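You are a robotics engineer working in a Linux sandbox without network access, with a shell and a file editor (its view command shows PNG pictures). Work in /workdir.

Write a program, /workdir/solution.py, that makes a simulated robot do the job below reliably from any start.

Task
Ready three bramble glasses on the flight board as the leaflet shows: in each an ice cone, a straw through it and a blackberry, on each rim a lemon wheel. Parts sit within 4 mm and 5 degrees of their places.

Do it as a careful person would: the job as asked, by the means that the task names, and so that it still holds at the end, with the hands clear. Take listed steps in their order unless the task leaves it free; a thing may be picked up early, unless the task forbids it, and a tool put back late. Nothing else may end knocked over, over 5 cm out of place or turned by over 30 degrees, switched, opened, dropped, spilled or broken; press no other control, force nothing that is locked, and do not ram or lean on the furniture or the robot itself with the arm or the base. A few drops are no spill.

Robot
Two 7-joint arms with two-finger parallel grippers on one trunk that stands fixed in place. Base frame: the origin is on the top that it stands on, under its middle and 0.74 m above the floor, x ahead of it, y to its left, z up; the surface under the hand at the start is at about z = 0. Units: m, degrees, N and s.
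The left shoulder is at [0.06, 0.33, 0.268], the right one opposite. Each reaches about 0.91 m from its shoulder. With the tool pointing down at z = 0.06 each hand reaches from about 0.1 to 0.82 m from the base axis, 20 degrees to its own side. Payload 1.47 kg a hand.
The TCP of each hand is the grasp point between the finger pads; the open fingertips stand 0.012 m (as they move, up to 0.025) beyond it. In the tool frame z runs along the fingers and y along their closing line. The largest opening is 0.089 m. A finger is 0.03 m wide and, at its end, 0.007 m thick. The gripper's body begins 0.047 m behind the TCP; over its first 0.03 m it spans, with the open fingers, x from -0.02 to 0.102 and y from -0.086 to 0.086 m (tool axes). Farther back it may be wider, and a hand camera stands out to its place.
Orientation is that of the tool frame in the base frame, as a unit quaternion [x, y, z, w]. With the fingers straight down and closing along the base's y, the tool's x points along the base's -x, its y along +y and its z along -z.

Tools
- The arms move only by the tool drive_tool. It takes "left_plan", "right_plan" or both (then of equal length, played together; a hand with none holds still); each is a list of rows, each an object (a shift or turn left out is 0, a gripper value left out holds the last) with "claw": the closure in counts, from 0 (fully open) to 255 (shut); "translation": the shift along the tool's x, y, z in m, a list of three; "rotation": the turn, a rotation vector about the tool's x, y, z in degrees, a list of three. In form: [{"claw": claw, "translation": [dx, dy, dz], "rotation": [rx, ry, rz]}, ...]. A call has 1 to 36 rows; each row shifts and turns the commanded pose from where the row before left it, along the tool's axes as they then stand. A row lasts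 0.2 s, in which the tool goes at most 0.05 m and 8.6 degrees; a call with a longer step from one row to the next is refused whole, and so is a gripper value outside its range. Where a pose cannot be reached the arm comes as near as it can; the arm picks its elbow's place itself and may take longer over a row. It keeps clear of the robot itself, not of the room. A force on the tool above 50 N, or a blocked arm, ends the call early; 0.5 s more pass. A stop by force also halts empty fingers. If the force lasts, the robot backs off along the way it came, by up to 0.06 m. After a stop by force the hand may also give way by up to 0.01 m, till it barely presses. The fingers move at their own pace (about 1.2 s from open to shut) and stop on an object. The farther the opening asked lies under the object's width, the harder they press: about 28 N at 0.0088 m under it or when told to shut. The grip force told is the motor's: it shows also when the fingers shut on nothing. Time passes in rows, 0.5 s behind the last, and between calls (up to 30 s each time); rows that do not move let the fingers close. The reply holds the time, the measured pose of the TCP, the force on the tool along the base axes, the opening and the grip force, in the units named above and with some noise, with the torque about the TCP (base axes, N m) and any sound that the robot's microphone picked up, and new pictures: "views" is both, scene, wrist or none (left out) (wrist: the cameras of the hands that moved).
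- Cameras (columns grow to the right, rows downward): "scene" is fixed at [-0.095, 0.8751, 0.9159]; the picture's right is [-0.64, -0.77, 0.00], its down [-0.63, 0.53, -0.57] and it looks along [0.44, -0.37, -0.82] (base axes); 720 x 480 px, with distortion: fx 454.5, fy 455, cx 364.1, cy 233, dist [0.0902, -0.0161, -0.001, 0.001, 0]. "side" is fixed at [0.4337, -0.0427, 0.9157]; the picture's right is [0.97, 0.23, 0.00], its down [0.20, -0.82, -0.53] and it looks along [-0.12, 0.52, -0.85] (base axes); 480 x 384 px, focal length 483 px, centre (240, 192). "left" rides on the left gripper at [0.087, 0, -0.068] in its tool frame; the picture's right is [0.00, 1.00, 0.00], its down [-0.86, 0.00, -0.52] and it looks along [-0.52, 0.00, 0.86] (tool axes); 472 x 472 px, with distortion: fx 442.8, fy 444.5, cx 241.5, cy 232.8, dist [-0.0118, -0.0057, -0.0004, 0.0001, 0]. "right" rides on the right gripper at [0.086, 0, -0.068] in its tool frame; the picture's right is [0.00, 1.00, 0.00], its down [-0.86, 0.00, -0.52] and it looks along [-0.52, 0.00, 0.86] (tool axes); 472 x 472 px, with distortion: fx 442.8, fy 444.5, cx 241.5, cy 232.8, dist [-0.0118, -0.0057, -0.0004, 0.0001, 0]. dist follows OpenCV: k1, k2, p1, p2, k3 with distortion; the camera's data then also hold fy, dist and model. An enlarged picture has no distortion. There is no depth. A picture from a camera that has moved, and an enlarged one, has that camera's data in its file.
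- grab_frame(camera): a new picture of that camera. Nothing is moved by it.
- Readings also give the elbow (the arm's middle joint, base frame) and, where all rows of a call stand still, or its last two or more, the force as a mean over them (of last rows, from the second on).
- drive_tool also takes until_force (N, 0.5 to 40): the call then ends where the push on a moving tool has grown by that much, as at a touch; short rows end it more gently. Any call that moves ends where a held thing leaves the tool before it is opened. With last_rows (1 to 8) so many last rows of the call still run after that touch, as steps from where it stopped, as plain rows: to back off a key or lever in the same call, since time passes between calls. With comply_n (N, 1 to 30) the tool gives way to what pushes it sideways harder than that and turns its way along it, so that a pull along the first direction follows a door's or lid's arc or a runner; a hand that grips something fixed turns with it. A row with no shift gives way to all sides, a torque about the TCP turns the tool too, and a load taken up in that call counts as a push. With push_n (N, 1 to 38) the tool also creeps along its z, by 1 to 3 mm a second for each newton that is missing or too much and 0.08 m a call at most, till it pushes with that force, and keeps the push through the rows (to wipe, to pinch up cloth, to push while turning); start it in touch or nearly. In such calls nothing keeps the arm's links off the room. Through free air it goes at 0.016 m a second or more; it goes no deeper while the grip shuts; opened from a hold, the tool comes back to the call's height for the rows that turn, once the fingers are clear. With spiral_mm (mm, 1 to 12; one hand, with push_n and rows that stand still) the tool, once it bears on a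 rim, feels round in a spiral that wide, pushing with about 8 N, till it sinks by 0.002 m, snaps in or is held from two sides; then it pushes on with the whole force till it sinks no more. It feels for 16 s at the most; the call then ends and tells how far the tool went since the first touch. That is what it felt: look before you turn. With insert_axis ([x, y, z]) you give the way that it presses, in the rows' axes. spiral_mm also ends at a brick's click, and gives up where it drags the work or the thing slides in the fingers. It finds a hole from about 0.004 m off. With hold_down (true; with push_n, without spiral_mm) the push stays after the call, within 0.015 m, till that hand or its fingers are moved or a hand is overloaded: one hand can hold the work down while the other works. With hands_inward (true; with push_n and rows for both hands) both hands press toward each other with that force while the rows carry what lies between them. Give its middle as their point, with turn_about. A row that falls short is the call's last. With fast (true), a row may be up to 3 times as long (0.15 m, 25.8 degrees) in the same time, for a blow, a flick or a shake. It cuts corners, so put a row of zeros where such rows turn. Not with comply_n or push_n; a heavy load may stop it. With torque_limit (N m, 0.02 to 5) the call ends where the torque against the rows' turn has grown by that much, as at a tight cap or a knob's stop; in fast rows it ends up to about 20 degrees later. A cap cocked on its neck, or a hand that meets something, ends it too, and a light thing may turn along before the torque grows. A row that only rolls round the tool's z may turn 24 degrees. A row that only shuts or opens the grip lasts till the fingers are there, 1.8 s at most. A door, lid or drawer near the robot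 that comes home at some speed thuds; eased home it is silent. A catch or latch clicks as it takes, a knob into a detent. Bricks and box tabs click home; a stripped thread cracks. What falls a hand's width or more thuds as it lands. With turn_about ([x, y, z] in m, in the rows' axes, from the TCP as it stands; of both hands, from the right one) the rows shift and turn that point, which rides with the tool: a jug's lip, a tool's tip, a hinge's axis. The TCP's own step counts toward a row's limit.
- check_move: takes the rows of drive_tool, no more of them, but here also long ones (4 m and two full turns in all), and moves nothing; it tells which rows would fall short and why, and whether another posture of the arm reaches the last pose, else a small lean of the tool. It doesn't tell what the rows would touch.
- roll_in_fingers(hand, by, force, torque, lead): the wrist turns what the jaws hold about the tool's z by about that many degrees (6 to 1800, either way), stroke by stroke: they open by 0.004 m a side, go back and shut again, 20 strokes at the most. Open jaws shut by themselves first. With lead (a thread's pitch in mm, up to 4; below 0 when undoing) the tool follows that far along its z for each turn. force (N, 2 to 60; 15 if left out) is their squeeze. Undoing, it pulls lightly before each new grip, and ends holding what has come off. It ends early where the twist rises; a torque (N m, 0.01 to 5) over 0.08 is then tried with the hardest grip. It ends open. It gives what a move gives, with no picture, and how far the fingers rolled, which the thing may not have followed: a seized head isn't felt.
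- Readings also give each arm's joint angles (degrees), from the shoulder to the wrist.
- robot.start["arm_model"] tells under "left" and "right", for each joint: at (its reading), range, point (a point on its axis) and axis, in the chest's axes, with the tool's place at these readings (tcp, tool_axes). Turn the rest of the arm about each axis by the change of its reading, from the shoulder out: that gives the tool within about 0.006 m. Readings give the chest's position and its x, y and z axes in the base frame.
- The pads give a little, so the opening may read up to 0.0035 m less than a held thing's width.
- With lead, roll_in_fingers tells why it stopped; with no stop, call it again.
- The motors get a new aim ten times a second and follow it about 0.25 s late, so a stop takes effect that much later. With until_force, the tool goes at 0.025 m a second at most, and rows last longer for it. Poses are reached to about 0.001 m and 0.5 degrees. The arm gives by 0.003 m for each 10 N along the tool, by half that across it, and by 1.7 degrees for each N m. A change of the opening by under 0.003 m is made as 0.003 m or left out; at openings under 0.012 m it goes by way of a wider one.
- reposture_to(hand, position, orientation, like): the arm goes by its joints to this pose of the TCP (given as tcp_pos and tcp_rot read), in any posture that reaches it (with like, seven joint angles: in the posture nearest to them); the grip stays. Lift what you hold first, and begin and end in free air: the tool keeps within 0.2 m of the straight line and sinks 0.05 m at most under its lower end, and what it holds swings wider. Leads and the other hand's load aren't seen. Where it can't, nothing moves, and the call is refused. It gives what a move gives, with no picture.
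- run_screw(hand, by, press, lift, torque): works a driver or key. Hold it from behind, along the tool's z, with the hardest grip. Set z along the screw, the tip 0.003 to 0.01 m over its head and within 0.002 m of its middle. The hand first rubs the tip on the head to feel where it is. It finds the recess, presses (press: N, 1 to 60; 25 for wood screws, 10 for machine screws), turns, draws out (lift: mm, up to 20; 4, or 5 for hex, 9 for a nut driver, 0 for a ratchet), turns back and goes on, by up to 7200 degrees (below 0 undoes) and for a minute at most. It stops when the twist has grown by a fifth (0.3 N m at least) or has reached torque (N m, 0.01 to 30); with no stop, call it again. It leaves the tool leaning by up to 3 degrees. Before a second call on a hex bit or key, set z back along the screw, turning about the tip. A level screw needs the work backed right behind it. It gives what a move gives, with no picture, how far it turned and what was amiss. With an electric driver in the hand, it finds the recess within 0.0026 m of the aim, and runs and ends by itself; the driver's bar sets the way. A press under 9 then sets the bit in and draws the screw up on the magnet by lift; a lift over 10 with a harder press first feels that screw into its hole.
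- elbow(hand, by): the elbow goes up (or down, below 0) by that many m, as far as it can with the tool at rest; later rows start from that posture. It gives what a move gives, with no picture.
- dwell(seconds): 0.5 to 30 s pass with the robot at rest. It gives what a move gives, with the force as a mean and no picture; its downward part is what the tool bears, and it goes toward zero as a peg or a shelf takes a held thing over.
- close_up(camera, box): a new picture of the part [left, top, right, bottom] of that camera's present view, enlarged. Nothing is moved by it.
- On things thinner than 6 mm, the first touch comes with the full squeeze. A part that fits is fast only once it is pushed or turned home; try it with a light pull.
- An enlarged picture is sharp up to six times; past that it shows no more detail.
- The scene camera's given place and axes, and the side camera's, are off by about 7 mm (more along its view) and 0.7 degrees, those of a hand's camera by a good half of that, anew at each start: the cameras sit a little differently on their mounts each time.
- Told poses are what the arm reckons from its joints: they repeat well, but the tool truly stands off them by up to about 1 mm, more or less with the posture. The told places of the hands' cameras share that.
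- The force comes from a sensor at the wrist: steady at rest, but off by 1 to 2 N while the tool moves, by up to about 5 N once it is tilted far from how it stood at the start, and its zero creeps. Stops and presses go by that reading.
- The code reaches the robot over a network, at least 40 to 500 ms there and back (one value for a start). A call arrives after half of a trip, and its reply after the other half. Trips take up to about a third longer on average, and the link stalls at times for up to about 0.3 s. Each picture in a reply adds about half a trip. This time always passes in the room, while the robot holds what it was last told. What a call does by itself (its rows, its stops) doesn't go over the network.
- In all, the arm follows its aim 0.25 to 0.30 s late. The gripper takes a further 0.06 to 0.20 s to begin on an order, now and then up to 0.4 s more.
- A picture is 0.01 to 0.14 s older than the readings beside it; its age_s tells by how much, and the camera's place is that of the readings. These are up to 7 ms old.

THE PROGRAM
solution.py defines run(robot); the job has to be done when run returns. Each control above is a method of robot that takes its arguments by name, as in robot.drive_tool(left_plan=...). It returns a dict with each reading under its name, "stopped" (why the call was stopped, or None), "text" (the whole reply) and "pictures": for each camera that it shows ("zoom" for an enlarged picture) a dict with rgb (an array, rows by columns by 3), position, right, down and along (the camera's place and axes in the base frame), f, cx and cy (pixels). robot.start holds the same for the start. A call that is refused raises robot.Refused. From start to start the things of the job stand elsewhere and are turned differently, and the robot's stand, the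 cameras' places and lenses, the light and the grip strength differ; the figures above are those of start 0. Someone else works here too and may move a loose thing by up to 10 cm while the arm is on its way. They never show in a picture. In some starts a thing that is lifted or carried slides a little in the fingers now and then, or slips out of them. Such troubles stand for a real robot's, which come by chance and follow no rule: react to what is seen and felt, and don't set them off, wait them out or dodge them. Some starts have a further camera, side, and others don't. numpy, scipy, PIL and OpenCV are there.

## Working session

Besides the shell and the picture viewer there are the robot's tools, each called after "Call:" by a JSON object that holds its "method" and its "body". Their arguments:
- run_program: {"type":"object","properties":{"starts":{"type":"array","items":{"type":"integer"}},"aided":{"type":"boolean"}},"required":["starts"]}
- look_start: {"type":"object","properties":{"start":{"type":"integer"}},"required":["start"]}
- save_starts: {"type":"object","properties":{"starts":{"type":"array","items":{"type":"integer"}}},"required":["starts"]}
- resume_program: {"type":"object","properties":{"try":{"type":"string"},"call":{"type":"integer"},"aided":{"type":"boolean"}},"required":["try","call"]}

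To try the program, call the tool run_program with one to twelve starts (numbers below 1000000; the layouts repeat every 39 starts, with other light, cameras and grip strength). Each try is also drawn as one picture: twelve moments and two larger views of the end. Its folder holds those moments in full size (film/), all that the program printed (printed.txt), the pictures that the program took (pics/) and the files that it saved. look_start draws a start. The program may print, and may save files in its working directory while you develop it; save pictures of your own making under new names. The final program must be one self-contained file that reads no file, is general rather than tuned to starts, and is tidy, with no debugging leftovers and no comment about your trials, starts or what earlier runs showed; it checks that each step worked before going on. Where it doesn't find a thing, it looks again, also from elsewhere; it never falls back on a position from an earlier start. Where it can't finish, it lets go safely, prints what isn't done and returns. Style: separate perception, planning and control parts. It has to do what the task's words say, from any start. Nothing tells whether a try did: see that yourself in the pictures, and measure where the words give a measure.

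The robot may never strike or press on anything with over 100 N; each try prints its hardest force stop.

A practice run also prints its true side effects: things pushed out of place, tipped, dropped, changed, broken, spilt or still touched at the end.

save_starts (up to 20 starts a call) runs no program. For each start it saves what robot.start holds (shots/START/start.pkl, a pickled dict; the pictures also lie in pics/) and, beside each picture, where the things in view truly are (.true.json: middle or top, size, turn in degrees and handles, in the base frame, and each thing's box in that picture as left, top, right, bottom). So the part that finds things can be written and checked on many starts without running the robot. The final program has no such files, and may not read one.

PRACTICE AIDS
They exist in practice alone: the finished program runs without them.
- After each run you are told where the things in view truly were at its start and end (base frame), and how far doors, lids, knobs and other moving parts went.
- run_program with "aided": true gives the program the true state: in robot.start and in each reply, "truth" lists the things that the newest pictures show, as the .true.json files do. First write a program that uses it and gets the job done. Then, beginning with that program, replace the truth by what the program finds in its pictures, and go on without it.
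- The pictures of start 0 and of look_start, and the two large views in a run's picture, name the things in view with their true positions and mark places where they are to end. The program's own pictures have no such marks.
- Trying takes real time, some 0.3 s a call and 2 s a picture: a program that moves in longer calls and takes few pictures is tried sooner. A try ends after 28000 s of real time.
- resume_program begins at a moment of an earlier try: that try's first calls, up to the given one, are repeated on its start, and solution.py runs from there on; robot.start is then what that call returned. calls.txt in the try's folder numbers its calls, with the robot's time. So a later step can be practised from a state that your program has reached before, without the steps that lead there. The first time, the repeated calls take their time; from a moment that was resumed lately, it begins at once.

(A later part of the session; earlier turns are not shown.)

```bash
cd /workdir && cat parts/24_find.py parts/26_scene.py parts/35_handling.py
```

```text
# ======================================================================================
# Perception: the camera's errors, the room and the parts
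# ======================================================================================

def learn_wood(camera, views):
    """Sets the camera's idea of the wood to the commonest tint on the table before the robot."""
    grid = Grid((0.1, -0.3), (0.48, 0.48), 0.005)
    for reach in (0.3, 0.15, 0.1):
        tints = np.concatenate([np.stack([grid.warp(view, view.masked(tint), 0).ravel() for tint in view.tints()], 1)
                                for view in views])
        near = tints[np.linalg.norm(tints, axis=1) < reach]
        if len(near) > 200:
            camera.wood = camera.wood + np.median(near, 0)
    for view in views:
        view.channels.clear()


def calibrate(camera, views, landmarks):
    """Sets the camera's mount so that its pictures agree on parts that stand at known heights; corrects those too."""
    def moved(part, change):
        return Pose(part.pos + [*change[:2], 0], rot_z(change[2]) @ part.pose.rot)

    def residuals(x):
        out = [x[:3] / 0.005, x[3:6] / 0.008, x[6:] / 0.05]
        for part, found, change in zip(landmarks, matches, x[6:].reshape(-1, 3)):
            pose = moved(part, change)
            out += [((trace.view.project(pose.apply(trace.points), x[:6]) - pixels) * trace.normals).sum(1) * np.sqrt(trust)
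                    for trace, pixels, trust in found]
        return np.concatenate(out)

    for spread in (0.006, 0.003, 0.002):
        fits = [[fit_standing(part, [view], spread) for view in views] for part in landmarks]
        matches = [[match for fit in row if fit.confirms(part.kind) and fit.shown > 0.5 for match in fit.matches]
                   for part, row in zip(landmarks, fits)]
        solved = least_squares(residuals, np.r_[camera.mount, np.zeros(3 * len(landmarks))], loss="soft_l1", x_scale=0.003)
        camera.mount = solved.x[:6]
        for part, change in zip(landmarks, solved.x[6:].reshape(-1, 3)):
            part.pose = moved(part, change)


class Room:
    """The free space over the table, as far as it was seen: between the side wall, the easels and the back wall."""
    EASEL_SLOPE, EASEL_TOP, CLUTTER_TOP, HOLDER_TOP = 0.57, 0.3, 0.19, 0.03
    PLAN = Grid((0.1, -1.0), (0.85, 1.3), 0.005)
    XS, YS = (low + 0.005 * np.arange(count) for low, count in zip(PLAN.low, PLAN.shape))

    def __init__(self):
        self.wall_y = 0.48
        self.back_x = 0.66
        self.free_x = np.full(len(self.YS), 0.47)   # for each y, how far ahead the table is free
        self.clutter_y = 2.0                        # to the right of this, unknown things may stand

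    def measure(self, views):
        """Widens the free space to where the bare wood ends; small things that stand on the wood do not end it."""
        plans = np.array([self.PLAN.warp(view, view.channel("wood"), 0) for view in views])
        bare = ndimage.binary_opening(np.nan_to_num(plans).max(0) > 0.5, np.ones((3, 3)))
        self.wall_y = self.YS[bare[self.XS < 0.45].mean(0) > 0.3].max(initial=self.wall_y)
        self.back_x = self.XS[bare.sum(1) > 10].max(initial=self.back_x + 0.02) - 0.02
        ahead = self.XS > 0.4
        blocked = cv2.morphologyEx(np.uint8(~bare), cv2.MORPH_OPEN, np.ones((25, 25), np.uint8))[ahead]
        seen = np.isfinite(plans).any(0)[ahead]
        ends = blocked.argmax(0)
        known = seen[ends, np.arange(len(ends))] & blocked.any(0)
        self.free_x = np.where(known, self.XS[ahead][ends], np.maximum(self.XS[ahead][ends], self.free_x))
        self.free_x[self.YS > self.wall_y - 0.02] = self.back_x

    def admits(self, point):
        """Whether a part could stand here."""
        return point[0] < np.interp(point[1], self.YS, self.free_x) and point[1] < self.wall_y

    def gap(self, centres, radii):
        """The least gap (n) between balls (n, k, 3) and the room. Only thin parts may come down to the table."""
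        x, y, z = centres[..., 0], centres[..., 1], centres[..., 2]
        column = np.clip(np.round((y - self.YS[0]) / self.PLAN.cell).astype(int), 0, len(self.YS) - 1)
        free_x = ndimage.minimum_filter1d(self.free_x, 13)[column]
        easel = np.maximum((free_x + self.EASEL_SLOPE * z - x) / np.hypot(1, self.EASEL_SLOPE), z - self.EASEL_TOP)
        clutter = np.maximum(y - self.clutter_y, z - self.CLUTTER_TOP)
        floor = z - np.where(radii >= 0.02, self.HOLDER_TOP, -0.03)
        gap = np.min([self.wall_y - y, self.back_x - x, easel, clutter, floor], 0)
        return (gap - radii).min(-1)


def find_standing(kind, views, grid, room, heights):
    """The standing parts of one kind that the views show on the grid, the likeliest first.

    Stock is laid out in rows, so a part with a neighbour at the holder's pitch is likelier than one without."""
    found = []
    for z in heights:
        for score, place in search(kind, views, grid, z, 0.002):
            showing = [view for view in views if view.shows(place + SOLIDS[kind][:, 2].max() * UP)]
            yaws = np.arange(0, np.pi, 0.4) if kind in (WHEEL, BERRY) else [0.0]
            fit = max((fit_standing(Part(kind, standing(place, yaw)), showing, 0.003) for yaw in yaws),
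                      key=lambda fit: fit.quality)
            if room.admits(place) and fit.quality > 0.6 * LEAST_QUALITY[kind]:
                found.append((np.sqrt(score) * fit.quality ** 2, Part(kind, fit.pose)))

    def merit(entry):
        in_row = any(abs(level_distance(entry[1].pos, other.pos) - kind.pitch) < 0.003 and worth > entry[0] / 3
                     for worth, other in found)
        return entry[0] * (1 + 2 * in_row)

    parts = []
    for _, part in sorted(found, key=merit, reverse=True):
        if all(level_distance(part.pos, other.pos) > APART[kind] for other in parts):
            parts.append(part)
    return parts


class Station:
    """One seat of the board, with the parts that have been put there."""

    def __init__(self, board, index):
        self.board, self.index, self.parts = board, index, {}

    @property
    def seat(self):
        return self.board.pose.apply([self.index * SEAT_PITCH, 0, 0])

    def base(self, kind):
        """The part that receives one of this kind, or None if it is not there yet."""
        return self.board if kind is GLASS else self.parts.get(CONE if kind is STRAW else GLASS)

    def axis(self, kind):
        """A point on the axis round which a part of this kind is placed."""
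        return self.seat if kind is GLASS else self.base(kind).pos


class Scene:
    """What is believed about the room and the job's things."""

    def __init__(self):
        self.room = Room()
        self.board = None
        self.direction = 0.0    # the leaflet's long axis, from the board's; the board looks the same from both ends
        self.stations = []
        self.stock = []         # the parts that are not on the board

    def set_board(self, board):
        self.board = board
        self.stations = sorted((Station(board, index) for index in (-1, 0, 1)),
                               key=lambda station: level_distance(station.seat, SHOULDER["left"]))

    def move_board(self, pose):
        """The board was found elsewhere; what stands on it has gone along."""
        change = pose @ self.board.pose.inverse()
        for part in self.placed() + [self.board]:
            part.pose = change @ part.pose

    @property
    def yaw(self):
        return self.board.pose.yaw + self.direction

    def places(self, kind, station):
        """The poses at which a part of this kind is wanted now.

        A falling berry wedges the cone aside, and can be let down but not raised: till it is in, the cone leads."""
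        centre = station.axis(kind)
        if kind is CONE and BERRY not in station.parts:
            centre = centre + CONE_LEAD * heading(self.yaw + BERRY.bearing)
        return final_poses(kind, centre, self.yaw)

    def misfit(self, part, station):
        """How far a placed part is from its place, as a shift and as an angle."""
        place = self.places(part.kind, station)[0]
        turn = abs(wrap(part.pose.yaw - place.yaw, np.pi)) if part.kind is WHEEL else 0.0
        return part.pos - place.pos, max(part.pose.tilt, turn)

    def placed(self, kind=None):
        return [part for station in self.stations for part in station.parts.values() if kind in (None, part.kind)]

    def stocked(self, kind):
        return [part for part in self.stock if part.kind is kind]

    def hiding(self, part):
        """The placed parts that can hide this one. Glasses are seen through, but they confuse the board's outline."""
        return [other for other in self.placed() if other is not part and (other.kind is not GLASS or part is self.board)]

    def forget(self, part):
        self.stock = [other for other in self.stock if other is not part]
        for station in self.stations:
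            station.parts = {kind: other for kind, other in station.parts.items() if other is not part}

    def posts(self, without=()):
        return np.vstack([np.zeros((0, 4))] + [part.posts() for part in self.stock + self.placed() if part not in without])


@dataclass(frozen=True)
class Grip:
    """How the fingers take a kind of part."""
    height: float       # of the point that the pads cover, in the part's frame
    bite: float         # how far the fingertips reach past that point
    wide: float         # the opening on the way in
    asks: tuple         # the openings to ask for, one after the other, till the squeeze is enough
    squeeze: float      # in N
    holds: tuple        # the least and the greatest opening at which the fingers rest on the part
    loose: float        # the opening that lets go
    rises: tuple        # over the pick, from where the hand looks at the part: first and last
    descents: tuple     # over the place, likewise
    leans: tuple        # in degrees, the preferred one first
    aside: float = 0.0  # leaning fingers shift by this times the lean's sine, to keep their lower corners high


GRIPS = {
    GLASS: Grip(0.032, 0.012, FULL_OPENING, (0.07,), 10, (0.075, 0.084), FULL_OPENING, (0.11, 0.04), (0.11, 0.015),
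                (0, -15, 15, -30, 30, -42)),
    CONE: Grip(0.040, 0.013, 0.05, (0.0,), 10, (0.022, 0.036), 0.036, (0.11, 0.035), (0.1, 0.012),
               (0, -15, 15, -30, 30)),
    STRAW: Grip(0.065, 0.015, 0.026, (0.0052, 0.0045, 0.0045, 0.0045), 2, (0.005, 0.0075), 0.016, (0.085, 0.04),
                (0.135, 0.108), (0, -15, 15, -30, 30, -45)),
    WHEEL: Grip(0.0055, 0.0, 0.024, (0.007,) + (0.0063,) * 6, 1.2, (0.0064, 0.009), 0.014, (0.09, 0.028), (0.06, 0.028),
                (0, -15, 15, -30, 30, 45, -45)),
    BERRY: Grip(0.0, 0.004, 0.036, (), 0.45, (0.0165, 0.0229), 0.028, (0.09, 0.028), (0.06, 0.012),
                (0, -15, 15, -30, 30, 45, -45), aside=0.014),
}
CONE_TIP = Grip(0.0465, 0.003, 0.033, (0.02,), 5, (0.02, 0.028), 0.033, (0.085, 0.015), (), (0, -15, 15, -30, 30, 45, -45))


def grasp_of(grip, turn, lean):
    """The tool's pose in the part's frame."""
    rot = tool_axes(turn, lean)
    offset = [-grip.aside * np.sin(lean), 0, grip.bite - fingertip_reach(np.mean(grip.holds))]
    return Pose(grip.height * UP + rot @ offset, rot)


def grasp_turns(part):
    """The bearings of the camera, in the part's frame, from which the part can be taken."""
    if part.kind is WHEEL:
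        return np.array([0, np.pi])
    if part.kind is BERRY:
        return np.array([0.5, -0.5]) * np.pi
    return np.radians(np.arange(0.0, 360, 15))


def final_poses(kind, centre, board_yaw):
    """The poses that the leaflet allows for a part in the glass whose axis is at `centre`."""
    direction = board_yaw + kind.bearing
    pos = at_height(centre, kind.final_height) + kind.offset * heading(direction)
    if kind is WHEEL:
        return [standing(pos, direction + turn) for turn in (0, np.pi)]
    if kind is BERRY:
        return [Pose(pos, rot_z(direction + turn) @ rot_x(roll))       # it rolls as it falls, so any roll will do
                for roll in np.radians([0, -15, 15, -30, 30, -45, 45, -60, 60]) for turn in (np.pi / 2, -np.pi / 2)]
    return [standing(pos, direction + turn) for turn in np.radians(np.arange(0.0, 360, 15))]


def release_pose(kind, final, grasp):
    """The tool's pose at which a part is let go.

    The fingers do not fit between cone and glass: they stay over the rim, and a berry drops the last bit."""
    tool = final @ grasp
    if kind is BERRY:
        corners = tool.apply([[x, 0, fingertip_reach(GRIPS[kind].holds[1])] for x in (-0.015, 0.015)])
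        return tool.shifted((RIM_HEIGHT + 0.0015 - corners[:, 2].min()) * UP)
    return tool


def pick_stands(part, lean):
    stands = []
    for turn in grasp_turns(part):
        grasp = grasp_of(GRIPS[part.kind], turn, lean)
        tool = part.pose @ grasp
        stands.append(Stand(tool.rot, [tool.pos + GRIPS[part.kind].rises[0] * UP, tool.pos], note=grasp))
    return stands


def place_stands(kind, finals, grasp):
    stands = []
    for final in finals:
        tool = release_pose(kind, final, grasp)
        drop = (tool @ grasp.inverse()).pos[2] - final.pos[2]
        if tool.rot[2, 2] < -0.6:
            stands.append(Stand(tool.rot, [tool.pos + GRIPS[kind].descents[0] * UP, tool.pos], 60 * drop, note=final))
    return stands


def plan_pick(part, finals, pick_space, place_space, now):
    """Stands to take the part from, such that it can be put in its place afterwards; the best first."""
    grip, options = GRIPS[part.kind], []
    for rank, lean in enumerate(np.radians(grip.leans)):
        penalty = 0.5 * abs(lean) + 0.02 * rank
        if options and options[0].cost < penalty + 1.2:
            break
        picks = best_stands(pick_space, pick_stands(part, lean), hand_balls(grip.wide), now)
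        if not picks:
            continue
        places = best_stands(place_space, place_stands(part.kind, finals, picks[0].note), hand_balls(grip.loose),
                             picks[0].posture, count=1)
        options += [replace(pick, cost=pick.cost + place.cost + penalty) for pick in picks for place in places]
        options.sort(key=lambda stand: stand.cost)
    return options


def cone_tip_stands(cone, berry):
    """Stands to pinch a cone's top from, round its straw, such that closing does not push it toward the berry."""
    frame, stands = standing(cone.pos, bearing(berry.pos - cone.pos)), []
    for turn in (0, np.pi):
        for lean in np.radians(CONE_TIP.leans):
            tool = frame @ grasp_of(CONE_TIP, turn, lean)
            stands.append(Stand(tool.rot, [tool.pos + CONE_TIP.rises[0] * UP, tool.pos], cost=abs(lean)))
    return stands


def look_stands(point, distances, slants, turns, toward=None):
    """Stands from which the camera looks at the point, standing off the vertical by `slants` toward `turns`."""
    stands = []
    for rank, distance in enumerate(distances):
        for slant in slants:
            for turn in turns:
                rot = tool_axes(turn, slant - CAMERA_SLANT)
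                along = rot @ [-np.sin(CAMERA_SLANT), 0, np.cos(CAMERA_SLANT)]
                place = point - distance * along - rot @ CAMERA_IN_TOOL
                cost = 0.5 * rank + 2 * abs(slant - slants[0]) + (0 if toward is None else 2 - 2 * np.cos(turn - toward))
                stands.append(Stand(rot, [place], cost))
    return stands
```

```bash
cd /workdir && cat parts/30_planning.py
```

```text
# ======================================================================================
# Planning: the arm's kinematics, its clearance, postures and routes
# ======================================================================================

SHOULDER = {"left": np.array([0.06, 0.33, 0.268]), "right": np.array([0.06, -0.33, 0.268])}
MIRROR = {"left": np.array([1.0, -1.0, 1.0]), "right": np.ones(3)}
JOINT_SIGN = {"left": np.array([-1.0, 1, -1, 1, -1, 1, -1]), "right": np.ones(7)}
JOINT_LOW = np.radians([-175, -116, -175, 30, -175, 6, -175])     # the wrist is never bent through straight
JOINT_HIGH = np.radians([175, 118, 175, 181, 175, 178, 175])
UPPER_ARM = np.array([0.0525, 0.0, 0.293])
FOREARM = np.array([-0.0775, 0.0, 0.3425])
WRIST_TO_TCP = np.array([-0.076, 0.0, 0.247])
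CAMERA_IN_TOOL = np.array([0.087, 0.0, -0.068])
CAMERA_SLANT = np.radians(31.1)
FULL_OPENING = 0.0888
COLUMN_RADIUS, COLUMN_TOP = 0.066, 0.31
CARRY_TILT = np.radians(10)

# Balls that cover the right arm's links: link, centre in the link's frame, radius.
ARM_BALLS = np.array([
    [1, 0, .066, .04, .055], [1, 0, .062, .11, .055], [1, 0, 0, .16, .05],
    [2, 0, 0, .22, .052], [2, .0525, .01, .293, .056],
    [3, 0, -.072, 0, .05], [3, -.035, -.072, .045, .048], [3, -.07, -.066, .09, .048],
    [3, -.0775, 0, .1, .047], [3, -.0775, 0, .145, .045], [3, -.0775, 0, .19, .044],
    [4, 0, -.025, -.12, .037], [4, 0, -.055, -.08, .035], [4, 0, -.06, -.04, .035], [4, 0, -.06, 0, .038],
    [5, 0, 0, 0, .042], [5, -.076, 0, -.02, .044], [5, -.076, 0, .025, .042], [5, -.076, 0, .07, .042]])
ARM_LINKS = ARM_BALLS[:, 0].astype(int)
MAST_BALLS = np.array([[0.05, 0, 0.06, 0.04], [0, 0, 0.04, 0.055], [-0.12, 0, 0.78, 0.12]]
                      + [[-0.2 * z + 0.01, 0, z, 0.04] for z in np.arange(0.1, 0.72, 0.05)])


def fingertip_reach(opening):
    """How far the fingertips stand beyond the TCP at this opening."""
    swing = (opening / 2 - 0.0095) / 0.055
    return 0.025 - 0.055 * (1 - np.sqrt(1 - swing ** 2))


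def hand_balls(opening):
    """Balls (x, y, z, radius in the tool frame) that cover the hand at this opening."""
    half, tip, share = opening / 2, fingertip_reach(opening), opening / FULL_OPENING
    joint = np.array([0, half + 0.012, tip - 0.048])
    knuckle = np.array([0, 0.048 + 0.032 * share, -0.039 - 0.031 * share ** 1.3])
    finger = ([[x, half + 0.0035, tip - 0.005, 0.005] for x in (-0.011, 0, 0.011)]
              + [[x, half + 0.006, tip - d, 0.008] for x in (-0.008, 0.008) for d in (0.018, 0.032)]
              + [[*joint, 0.014], [*(joint + knuckle) / 2, 0.011], [*knuckle, 0.011]]
              + [[x, y, -0.058, 0.012] for x in (-0.009, 0.017) for y in (0.007, 0.024, 0.042)]
              + [[0.004, 0.026, -0.072, 0.026], [0, 0.02, -0.105, 0.034], [0, 0.012, -0.14, 0.038]])
    middle = [[0.004, 0, -0.071, 0.025], [-0.043, 0, -0.092, 0.021], [-0.043, 0, -0.11, 0.021],
              [0.091, 0, -0.083, 0.02], [0.05, 0, -0.115, 0.011], [0.068, 0, -0.104, 0.011]]
    return np.vstack([finger, np.array(finger) * [1, -1, 1, 1], middle])


def link_frames(side, q):
    """Origins (..., 7, 3) and axes (..., 7, 3, 3) of the links; the last is the tool."""
    q = np.asarray(q) * JOINT_SIGN[side]
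    axes, r = [], np.eye(3)
    for k in range(7):
        r = r @ (rot_y(q[..., k]) if k % 2 else rot_z(q[..., k] + np.pi * (k == 6)))
        axes.append(r)
    shoulder = np.broadcast_to(SHOULDER[side], q.shape[:-1] + (3,))
    elbow = shoulder + axes[2] @ UPPER_ARM
    wrist = elbow + axes[3] @ FOREARM
    tcp = wrist + axes[5] @ WRIST_TO_TCP
    return np.stack([shoulder] * 3 + [elbow, wrist, wrist, tcp], -2), np.stack(axes, -3)


def postures(side, pos, rot):
    """Joint angles (n, 7) that put the tool at this pose, one set for each few degrees of wrist roll."""
    q7 = np.radians(np.arange(-168.0, 169.0, 4.0))
    r6 = rot @ rot_z(-q7 - np.pi)
    reach = pos - r6 @ WRIST_TO_TCP - SHOULDER[side]
    a, b = np.linalg.norm(UPPER_ARM), np.linalg.norm(FOREARM)
    found = []
    with np.errstate(invalid="ignore"):
        q4 = (np.arccos(((reach ** 2).sum(1) - a * a - b * b) / (2 * a * b))
              + np.arctan2(UPPER_ARM[0], UPPER_ARM[2]) - np.arctan2(FOREARM[0], FOREARM[2]))
        d4 = rot_y(-q4) @ UPPER_ARM + FOREARM
        d6 = np.einsum("nji,nj->ni", r6, reach)
        spread = np.arccos(d4[:, 2] / np.hypot(d6[:, 0], d6[:, 2]))
        for q6 in -np.arctan2(d6[:, 0], d6[:, 2]) + np.array([spread, -spread]):
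            d5 = np.einsum("nij,nj->ni", rot_y(q6), d6)
            q5 = np.arctan2(0, d4[:, 0]) - bearing(d5)
            r3 = r6 @ rot_y(-q6) @ rot_z(-q5) @ rot_y(-q4)
            for s in (1, -1):
                q1 = np.arctan2(s * r3[:, 1, 2], s * r3[:, 0, 2])
                q2 = s * np.arccos(np.clip(r3[:, 2, 2], -1, 1))
                q3 = np.arctan2(s * r3[:, 2, 1], -s * r3[:, 2, 0])
                found.append(np.stack([q1, q2, q3, q4, wrap(q5), wrap(q6), q7], 1))
    q = np.concatenate(found) * JOINT_SIGN[side]
    return q[joint_margin(q) > 0]


def joint_margin(q):
    return np.minimum(q - JOINT_LOW, JOINT_HIGH - q).min(-1)


def follow(side, q, pos, rot, steps):
    """Postures (steps, n, 7) that the arm's own control takes along straight lines to the poses."""
    origins, axes = link_frames(side, q)
    start, turn = origins[:, 6], rotvec_of(rot @ axes[:, 6].swapaxes(1, 2))
    first, path = axes[:, 6], []
    for share in np.arange(1, steps + 1) / steps:
        for _ in range(2):
            origins, axes = link_frames(side, q)
            joint_axes = np.stack([axes[:, k, :, 2 - k % 2] for k in range(7)], 1) * JOINT_SIGN[side][:, None]
            jacobian = np.concatenate([np.cross(joint_axes, origins[:, 6:] - origins), joint_axes], 2)
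            error = np.hstack([start + share * (pos - start) - origins[:, 6],
                               rotvec_of(matrix_of(share * turn) @ first @ axes[:, 6].swapaxes(1, 2))])
            normal = jacobian.swapaxes(1, 2) @ jacobian + 1e-6 * np.eye(6)
            q = q + (jacobian @ np.linalg.solve(normal, error[..., None]))[..., 0]
        path.append(q)


def arm_balls(side, q, hand):
    """Centres (n, k, 3) and radii (k) of the balls of the arm and of `hand` in postures q (n, 7)."""
    origins, axes = link_frames(side, q)
    links = origins[:, ARM_LINKS] + np.einsum("nkij,kj->nki", axes[:, ARM_LINKS], ARM_BALLS[:, 1:4] * MIRROR[side])
    tool = origins[:, 6:] + hand[:, :3] @ axes[:, 6].swapaxes(1, 2)
    return np.concatenate([links, tool], 1), np.r_[ARM_BALLS[:, 4], hand[:, 3]]


def ball_gaps(centres, radii, others, other_radii):
    """The least gap (n) between two sets of balls."""
    square = ((centres ** 2).sum(-1)[..., None] + (others ** 2).sum(-1)[..., None, :]
              - 2 * centres @ others.swapaxes(-1, -2))
    return (np.sqrt(np.maximum(square, 0)) - radii[:, None] - other_radii).min((-1, -2))


def post_gaps(centres, radii, posts):
    """The least gap (n) between balls and upright cylinders (x, y, radius, top) that stand on the table."""
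    out = np.hypot(centres[..., 0, None] - posts[:, 0], centres[..., 1, None] - posts[:, 1]) - posts[:, 2]
    over = centres[..., 2, None] - posts[:, 3]
    gap = np.hypot(np.maximum(out, 0), np.maximum(over, 0)) + np.minimum(np.maximum(out, over), 0)
    return (gap.min(-1) - radii).min(-1)


@dataclass
class Space:
    """What one arm has to keep clear of."""
    side: str
    room: "Room"
    posts: np.ndarray       # the job's things, as upright cylinders
    other_arm: np.ndarray   # balls

    def room_gap(self, centres, radii):
        gap = self.room.gap(centres, radii)
        return np.minimum(gap, post_gaps(centres, radii, self.posts)) if len(self.posts) else gap

    def hand_gap(self, pos, rot, hand):
        """Clearance (n) of the hand alone at tool poses (n, 3), (n, 3, 3)."""
        centres = pos[:, None] + hand[:, :3] @ rot.swapaxes(1, 2)
        return np.minimum(self.room_gap(centres, hand[:, 3]), self.column_gap(centres, hand[:, 3]) - 0.014)

    def column_gap(self, centres, radii):
        return post_gaps(centres, radii, np.array([[*s[:2], COLUMN_RADIUS, COLUMN_TOP] for s in SHOULDER.values()]))

    def gap(self, q, hand, links_only=False):
        """Clearance (n) of the whole arm in postures (n, 7); `links_only` leaves out hand against room."""
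        centres, radii = arm_balls(self.side, q, hand)
        link = np.r_[ARM_LINKS, np.full(len(hand), 6)]
        fixed = np.vstack([MAST_BALLS, self.other_arm])

        def pick(mask):
            return centres[:, mask], radii[mask]

        gaps = [self.room_gap(*pick(link < 6)) - 0.012,
                self.column_gap(*pick((link >= 3) & (link < 6))) + 0.004,
                self.column_gap(*pick(link == 6)) - 0.014,
                ball_gaps(*pick(link >= 2), fixed[:, :3], fixed[:, 3]) - 0.01,
                ball_gaps(*pick((link == 4) | (link == 5)), *pick(link <= 2)) + 0.002,
                ball_gaps(*pick(link == 6), *pick(link <= 2)) - 0.037,
                ball_gaps(*pick(link == 6), *pick(link == 3)),
                joint_margin(q) * 0.15 - 0.006]
        if not links_only:
            gaps.append(self.room_gap(*pick(link == 6)))
        return np.min(gaps, 0)


@dataclass
class Stand:
    """A way to work at one place: the tool's axes and its places from above down to the work."""
    rot: np.ndarray
    path: list
    cost: float = 0.0
    posture: np.ndarray = None  # at the path's first place
    note: object = None


def tightness(gap):
    """The cost of a clearance."""
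    return np.where(gap > 0, 4 * np.exp(-np.maximum(gap, 0) / 0.008), np.inf)


def awkwardness(side, q, now):
    """The cost of postures: far from the present one, or far from elbow up."""
    elbow = link_frames(side, q)[0][:, 3]
    return (0.12 * np.abs(q - now).max(1) + 0.04 * np.abs(q - now).sum(1) + 0.1 * q[:, 2] ** 2
            + 0.05 * q[:, 4] ** 2 + 3 * np.maximum(0.45 - elbow[:, 2], 0) + 0.4 * np.maximum(q[:, 6] ** 2 - 6, 0))


def best_stands(space, stands, hand, now, count=4):
    """The stands that the arm can take, each with its best posture and cost, the cheapest first."""
    side, seeds, owner = space.side, [], []
    for k, stand in enumerate(stands):
        places = np.concatenate([np.linspace(a, b, 5) for a, b in zip(stand.path, stand.path[1:] or stand.path)])
        stand.cost += float(tightness(space.hand_gap(places, np.array([stand.rot]), hand).min()))
        q = postures(side, stand.path[-1], stand.rot) if np.isfinite(stand.cost) else []
        if len(q):
            seeds.append(q)
            owner += [k] * len(q)
    if not seeds:
        return []
    q, owner = np.concatenate(seeds), np.array(owner)
    base = np.array([s.cost for s in stands])
    order = np.argsort(base[owner] + awkwardness(side, q, now))
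    kept, costs = [], []
    for chunk in np.array_split(order, len(order) // 400 + 1):
        gap = space.gap(q[chunk], hand, links_only=True)
        kept += list(chunk[gap > 0])
        costs += list((base[owner[chunk]] + awkwardness(side, q[chunk], now) + tightness(gap))[gap > 0])
        if np.sum(np.array(costs) < base[owner[chunk[-1]]] + awkwardness(side, q[chunk[-1:]], now)[0] + 0.3) > 120:
            break
    if not kept:
        return []
    kept = np.array(kept)[np.argsort(costs)[:160]]
    q, owner = q[kept], owner[kept]
    gap = space.gap(q, hand, links_only=True)
    rot = np.array([stands[k].rot for k in owner])
    for i in range(len(stands[0].path) - 2, -1, -1):
        place = np.array([stands[k].path[i] for k in owner])
        path = follow(side, q, place, rot, 6)
        for through in path[1::2]:
            gap = np.minimum(gap, space.gap(through, hand, links_only=True))
        jump = np.abs(np.diff(np.concatenate([q[None], path]), axis=0)).max((0, 2))
        q = path[-1]
        gap[(jump > 0.35) | (np.linalg.norm(link_frames(side, q)[0][:, 6] - place, axis=1) > 0.001)] = -1
    cost = base[owner] + awkwardness(side, q, now) + tightness(gap)
    chosen = {}
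    for i in np.argsort(cost):
        if np.isfinite(cost[i]) and owner[i] not in chosen and len(chosen) < count:
            stand = stands[owner[i]]
            chosen[owner[i]] = Stand(stand.rot, stand.path, float(cost[i]), q[i], stand.note)
    return list(chosen.values())


def tilts(side, q, upright):
    """How far from the vertical the tool-frame direction `upright` points in postures q (n, 7)."""
    return np.arccos(np.clip((link_frames(side, q)[1][:, 6] @ upright)[:, 2], -1, 1))


def levelled(side, q, upright):
    """The postures near q (n, 7) that have the TCP at the same place and `upright` vertical."""
    origins, axes = link_frames(side, q)
    turn = np.cross(axes[:, 6] @ upright, UP) / np.sinc(tilts(side, q, upright) / np.pi)[:, None]
    return follow(side, q, origins[:, 6], matrix_of(turn) @ axes[:, 6], 5)[-1]


def plan_route(space, start, goal, hand, upright=None):
    """Postures to pass through from start to goal (the last one), straight in the joints; None if none is found.

    With `upright`, that direction of the tool frame keeps near the vertical all the way."""
    ends = np.array([start, goal])
    end_gaps = space.gap(ends, hand)
    most_tilt = None if upright is None else CARRY_TILT + tilts(space.side, ends, upright).max()

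    def way(a, b):
        if upright is None or tilts(space.side, np.linspace(a, b, 12), upright).max() < most_tilt / 2:
            return [b]
        between = np.linspace(a, b, int(np.abs(b - a).max() / 0.7) + 3)[1:-1]
        return list(levelled(space.side, between, upright)) + [b]

    def clear(a, b, margin):
        stops = [a] + way(a, b)
        q = np.concatenate([np.linspace(c, d, int(np.abs(d - c).max() / 0.04) + 2) for c, d in zip(stops, stops[1:])])
        if upright is not None and tilts(space.side, q, upright).max() > most_tilt:
            return False
        to_ends = np.abs(q[:, None] - ends).max(2)
        need = np.minimum(margin, (end_gaps - 0.003 + 0.02 * to_ends).min(1))
        coarse = slice(None, None, 5)
        return (space.gap(q[coarse], hand) > need[coarse]).all() and (space.gap(q, hand) > need).all()

    def shortened(route, margin):
        out, i = [], 0
        while i < len(route) - 1:
            j = next(j for j in range(len(route) - 1, i, -1) if j == i + 1 or clear(route[i], route[j], margin))
            out += way(route[i], route[j])
            i = j
        return out

    rng = np.random.default_rng(0)
    origins, axes = link_frames(space.side, ends)
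    raised = [follow(space.side, ends, origins[:, 6] + rise * UP, axes[:, 6], 6)[-1] for rise in (0.06, 0.14)]
    for margin in (0.025, 0.012):
        for via in [[]] + [[r[0]] for r in raised] + [[r[1]] for r in raised] + [list(r) for r in raised]:
            route = [start] + via + [goal]
            if all(clear(a, b, margin) for a, b in zip(route, route[1:])):
                return shortened(route, margin)
        trees = [[(start, None)], [(goal, None)]]
        for attempt in range(300):
            spread = 0.25 + attempt / 250
            samples = start + rng.uniform(-0.1, 1.1, (24, 1)) * (goal - start) + rng.normal(0, spread, (24, 7))
            samples = samples[link_frames(space.side, samples)[1][:, 6, 2, 2] < -0.6]
            if upright is not None and len(samples):
                samples = levelled(space.side, samples, upright)
            if len(samples):
                samples = samples[space.gap(samples, hand) > margin + 0.005]
            if not len(samples):
                continue
            joined = []
            for tree in trees:
                near = np.argsort([np.linalg.norm(node - samples[0]) for node, _ in tree])[:2]
                parent = next((i for i in near if clear(tree[i][0], samples[0], margin)), None)
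                if parent is not None:
                    tree.append((samples[0], parent))
                    joined.append(tree)
            if len(joined) == 2:
                halves = []
                for tree in trees:
                    half, i = [], len(tree) - 1
                    while i is not None:
                        half.append(tree[i][0])
                        i = tree[i][1]
                    halves.append(half)
                return shortened(halves[0][::-1] + halves[1][1:], margin)
    return None


def hops(side, start, goal):
    """A straight joint move cut into pieces over which the tool keeps near a straight line."""
    for count in range(1, 9):
        q = np.linspace(start, goal, 8 * count + 1)
        tcp = link_frames(side, q)[0][:, 6]
        pieces = [tcp[8 * k:8 * k + 9] for k in range(count)]
        if all(np.linalg.norm(p - np.linspace(p[0], p[-1], 9), axis=1).max() < 0.09
               and p[:, 2].min() > min(p[0, 2], p[-1, 2]) - 0.025 for p in pieces):
            break
    return list(q[8::8])
```

```bash
cd /workdir && cat parts/40_control.py
```

```text
# ======================================================================================
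# Control: one arm with its gripper and camera
# ======================================================================================

class Setback(Exception):
    """A step did not go as planned."""


class Refusal(Setback):
    """The robot has refused a call; nothing has moved."""


class Dropped(Setback):
    """The held part has left the fingers."""


class Missing(Setback):
    """A thing is not where it was believed to be."""

    def __init__(self, kind):
        super().__init__(f"a {kind.name} was not found")
        self.kind = kind


class Rig:
    """The robot and its newest readings."""

    def __init__(self, robot):
        self.robot, self.reply = robot, robot.start

    def call(self, control, **arguments):
        try:
            reply = getattr(self.robot, control)(**arguments)
        except self.robot.Refused as refusal:
            raise Refusal(f"{control} was refused: {refusal}") from None
        self.reply = {**self.reply, **reply}
        if "left the tool" in (reply.get("stopped") or ""):
            raise Dropped("the part has slipped out of the fingers")
        return reply


class Hand:
    MAX_ROWS, ROW_TIME = 36, 0.2

    def __init__(self, rig, side):
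        self.rig, self.side = rig, side
        self.camera = Camera()

    def reading(self, name):
        return np.array(self.rig.reply[f"{self.side}_{name}"], float)

    @property
    def pos(self):
        return self.reading("tcp_pos")

    @property
    def rot(self):
        return Rotation.from_quat(self.reading("tcp_rot")).as_matrix()

    @property
    def pose(self):
        return Pose(self.pos, self.rot)

    @property
    def posture(self):
        return np.radians(self.reading("joint angles"))

    @property
    def opening(self):
        return float(self.reading("opening"))

    @property
    def squeeze(self):
        return float(self.reading("finger_force"))

    def drive(self, rows, **options):
        """Plays the rows; returns why they were stopped, or None."""
        for first in range(0, len(rows), self.MAX_ROWS):
            plan = {f"{self.side}_plan": rows[first:first + self.MAX_ROWS]}
            stopped = self.rig.call("drive_tool", **plan, **options)["stopped"]
            if stopped:
                return stopped
        return None

    def rows_through(self, poses, speed):
        """Rows along straight lines through the poses, easing in and out of each."""
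        rows, pos, rot = [], self.pos, self.rot
        for goal, goal_rot in poses:
            shift, turn = goal - pos, rotvec_of(rot.T @ goal_rot)
            count = int(np.ceil(max(np.linalg.norm(shift) / (speed * self.ROW_TIME), np.linalg.norm(turn) / 0.13, 1)))
            shares = np.r_[0.5, np.ones(count - 1), 0.5] if count > 1 else np.ones(1)
            for share in shares / shares.sum():
                rows.append({"translation": (share * shift @ rot).tolist(),
                             "rotation": np.degrees(share * turn).tolist()})
                rot = rot @ matrix_of(share * turn)
            pos = goal
        return rows

    def move_through(self, poses, speed=0.15):
        stopped = self.drive(self.rows_through(poses, speed))
        if stopped:
            raise Setback(f"the {self.side} hand was stopped: {stopped}")

    def move(self, pos, rot=None, speed=0.15):
        self.move_through([(pos, self.rot if rot is None else rot)], speed)

    def settle_at(self, pos, rot, speed=0.1):
        """Moves, and trims what is left of the error."""
        for _ in range(3):
            self.move(pos, rot, speed)
            if np.linalg.norm(self.pos - pos) < 0.0003 and np.linalg.norm(rotvec_of(self.rot.T @ rot)) < 0.002:
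                return
        if np.linalg.norm(self.pos - pos) > 0.002:
            raise Setback(f"the {self.side} hand does not reach its aim")

    def feel_toward(self, pos, force, speed=0.02):
        """Moves till the push on the tool has grown by `force`; tells whether it has."""
        return bool(self.drive(self.rows_through([(pos, self.rot)], speed), until_force=force))

    def bearing_side(self, depth):
        """Presses the load lightly on what it has touched, about `depth` under the TCP, and lifts it clear again.

        Returns the level direction in which the point of touch lies."""
        pos, force, moment = self.pos, self.reading("wrist_force"), self.reading("moment")
        self.move(pos - 0.0015 * UP, speed=0.01)
        force, moment = self.reading("wrist_force") - force, self.reading("moment") - moment
        self.move(pos + 0.002 * UP, speed=0.02)
        return unit(np.cross(UP, moment + depth * np.cross(UP, force)) + 1e-9)

    @staticmethod
    def claw(opening):
        return float(255 * (1 - np.clip(opening / FULL_OPENING, 0, 1)))

    def set_opening(self, opening):
        self.drive([{"claw": self.claw(opening)}])
        return self.opening

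    def close_on(self, asks, enough):
        """Asks for one opening after the other till the squeeze is enough, so that soft parts are not dented."""
        for count, ask in enumerate(asks):
            if count:
                self.set_opening(max(ask + 0.006, 0.013))   # small changes of the opening are not carried out
            self.set_opening(ask)
            if self.squeeze >= enough:
                return

    def close_gently(self, narrowest, widest, enough):
        """Closes on a soft part whose width lies between these two.

        The jaws come to rest only at steps a millimetre apart, and press hard on a thing that is a whole step wider.
        So each try goes to a step just under the last opening that was too wide; where none lies, the jaws are
        turned round in mid-stroke, which shifts the steps."""
        step, wide, too_wide = 0.001, widest + 0.013, widest
        for _ in range(60):
            rests = np.array([self.set_opening(wide - less) for less in (0.001, 0.005, 0.009, 0.004)])
            phase = np.angle(np.exp(2j * np.pi * rests / step).mean()) / (2 * np.pi)
            aim = step * (np.floor(too_wide / step - 0.2 - phase) + phase)
            if aim > too_wide - 0.75 * step:
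                self.set_opening(aim + 0.35 * step)
                if self.squeeze >= enough or aim < narrowest:
                    return
                too_wide = aim
            self.drive([{"claw": self.claw(wide - 0.01 * (k % 2 == 0)), "translation": [0, 0, 0.0002 * (-1) ** k]}
                        for k in range(6)])

    def reposture(self, posture):
        origins, axes = link_frames(self.side, posture)
        reply = self.rig.call("reposture_to", hand=self.side, position=origins[6].tolist(),
                              orientation=Rotation.from_matrix(axes[6]).as_quat().tolist(),
                              like=np.degrees(posture).tolist())
        if reply["stopped"]:
            raise Setback(f"the {self.side} arm was stopped: {reply['stopped']}")

    def can_reach(self, poses):
        rows = self.rows_through(poses, 0.2)[:self.MAX_ROWS]
        return "fall short" not in self.rig.call("check_move", **{f"{self.side}_plan": rows})["text"]

    def view(self):
        picture = self.rig.call("grab_frame", camera=self.side)["pictures"][self.side]
        return View(self.camera, picture, self.pose, self.opening)


class Arm:
    """Takes a hand from stand to stand, clear of everything that the scene knows of."""

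    def __init__(self, hand, other, scene):
        self.hand, self.other, self.scene = hand, other, scene

    def space(self, without=()):
        centres, radii = arm_balls(self.other.side, self.other.posture[None], hand_balls(self.other.opening))
        return Space(self.hand.side, self.scene.room, self.scene.posts(without), np.c_[centres[0], radii])

    def travel(self, stands, load=None):
        """Goes to the first of the stands that there is a way to, and returns it. `load` is the held Part."""
        hand, balls, upright = self.hand, hand_balls(self.hand.opening), None
        if load:
            balls = np.vstack([balls, Part(load.kind, hand.pose.inverse() @ load.pose).balls()])
            upright = None if load.kind is BERRY else hand.rot.T @ UP
        for stand in stands:
            route = plan_route(self.space([load]), hand.posture, stand.posture, balls, upright)
            if route is None:
                continue
            try:
                for goal in route:
                    for posture in hops(hand.side, hand.posture, goal):
                        self.hop(posture)
            except Refusal:
                continue
            if len(stand.path) < 2 or hand.can_reach([(place, stand.rot) for place in stand.path]):
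                return stand
        raise Setback("the arm finds no way there")

    def hop(self, posture):
        """A short move by the joints; close to its own body the robot takes it only as rows."""
        hand = self.hand
        try:
            hand.reposture(posture)
        except Refusal:
            origins, axes = link_frames(hand.side, np.linspace(hand.posture, posture, 4)[1:])
            poses = list(zip(origins[:, 6], axes[:, 6]))
            if not hand.can_reach(poses):
                raise
            hand.move_through(poses)

    def go_to_best(self, stands, opening=None, without=(), load=None):
        balls = hand_balls(opening or self.hand.opening)
        return self.travel(best_stands(self.space(without), stands, balls, self.hand.posture), load)

    def look_at(self, point, distances, slants=(0.0, 0.25, 0.5), toward=None, unlike=None):
        """A view of the point, if possible from the bearing `toward`; with `unlike`, from another side than that view."""
        turns = np.radians(np.arange(0.0, 360, 30))
        if unlike:
            turns = turns[np.cos(turns - bearing(unlike.tool.rot[:, 0])) < 0.3]
        self.go_to_best(look_stands(np.asarray(point, float), distances, slants, turns, toward))
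        return self.hand.view()
```

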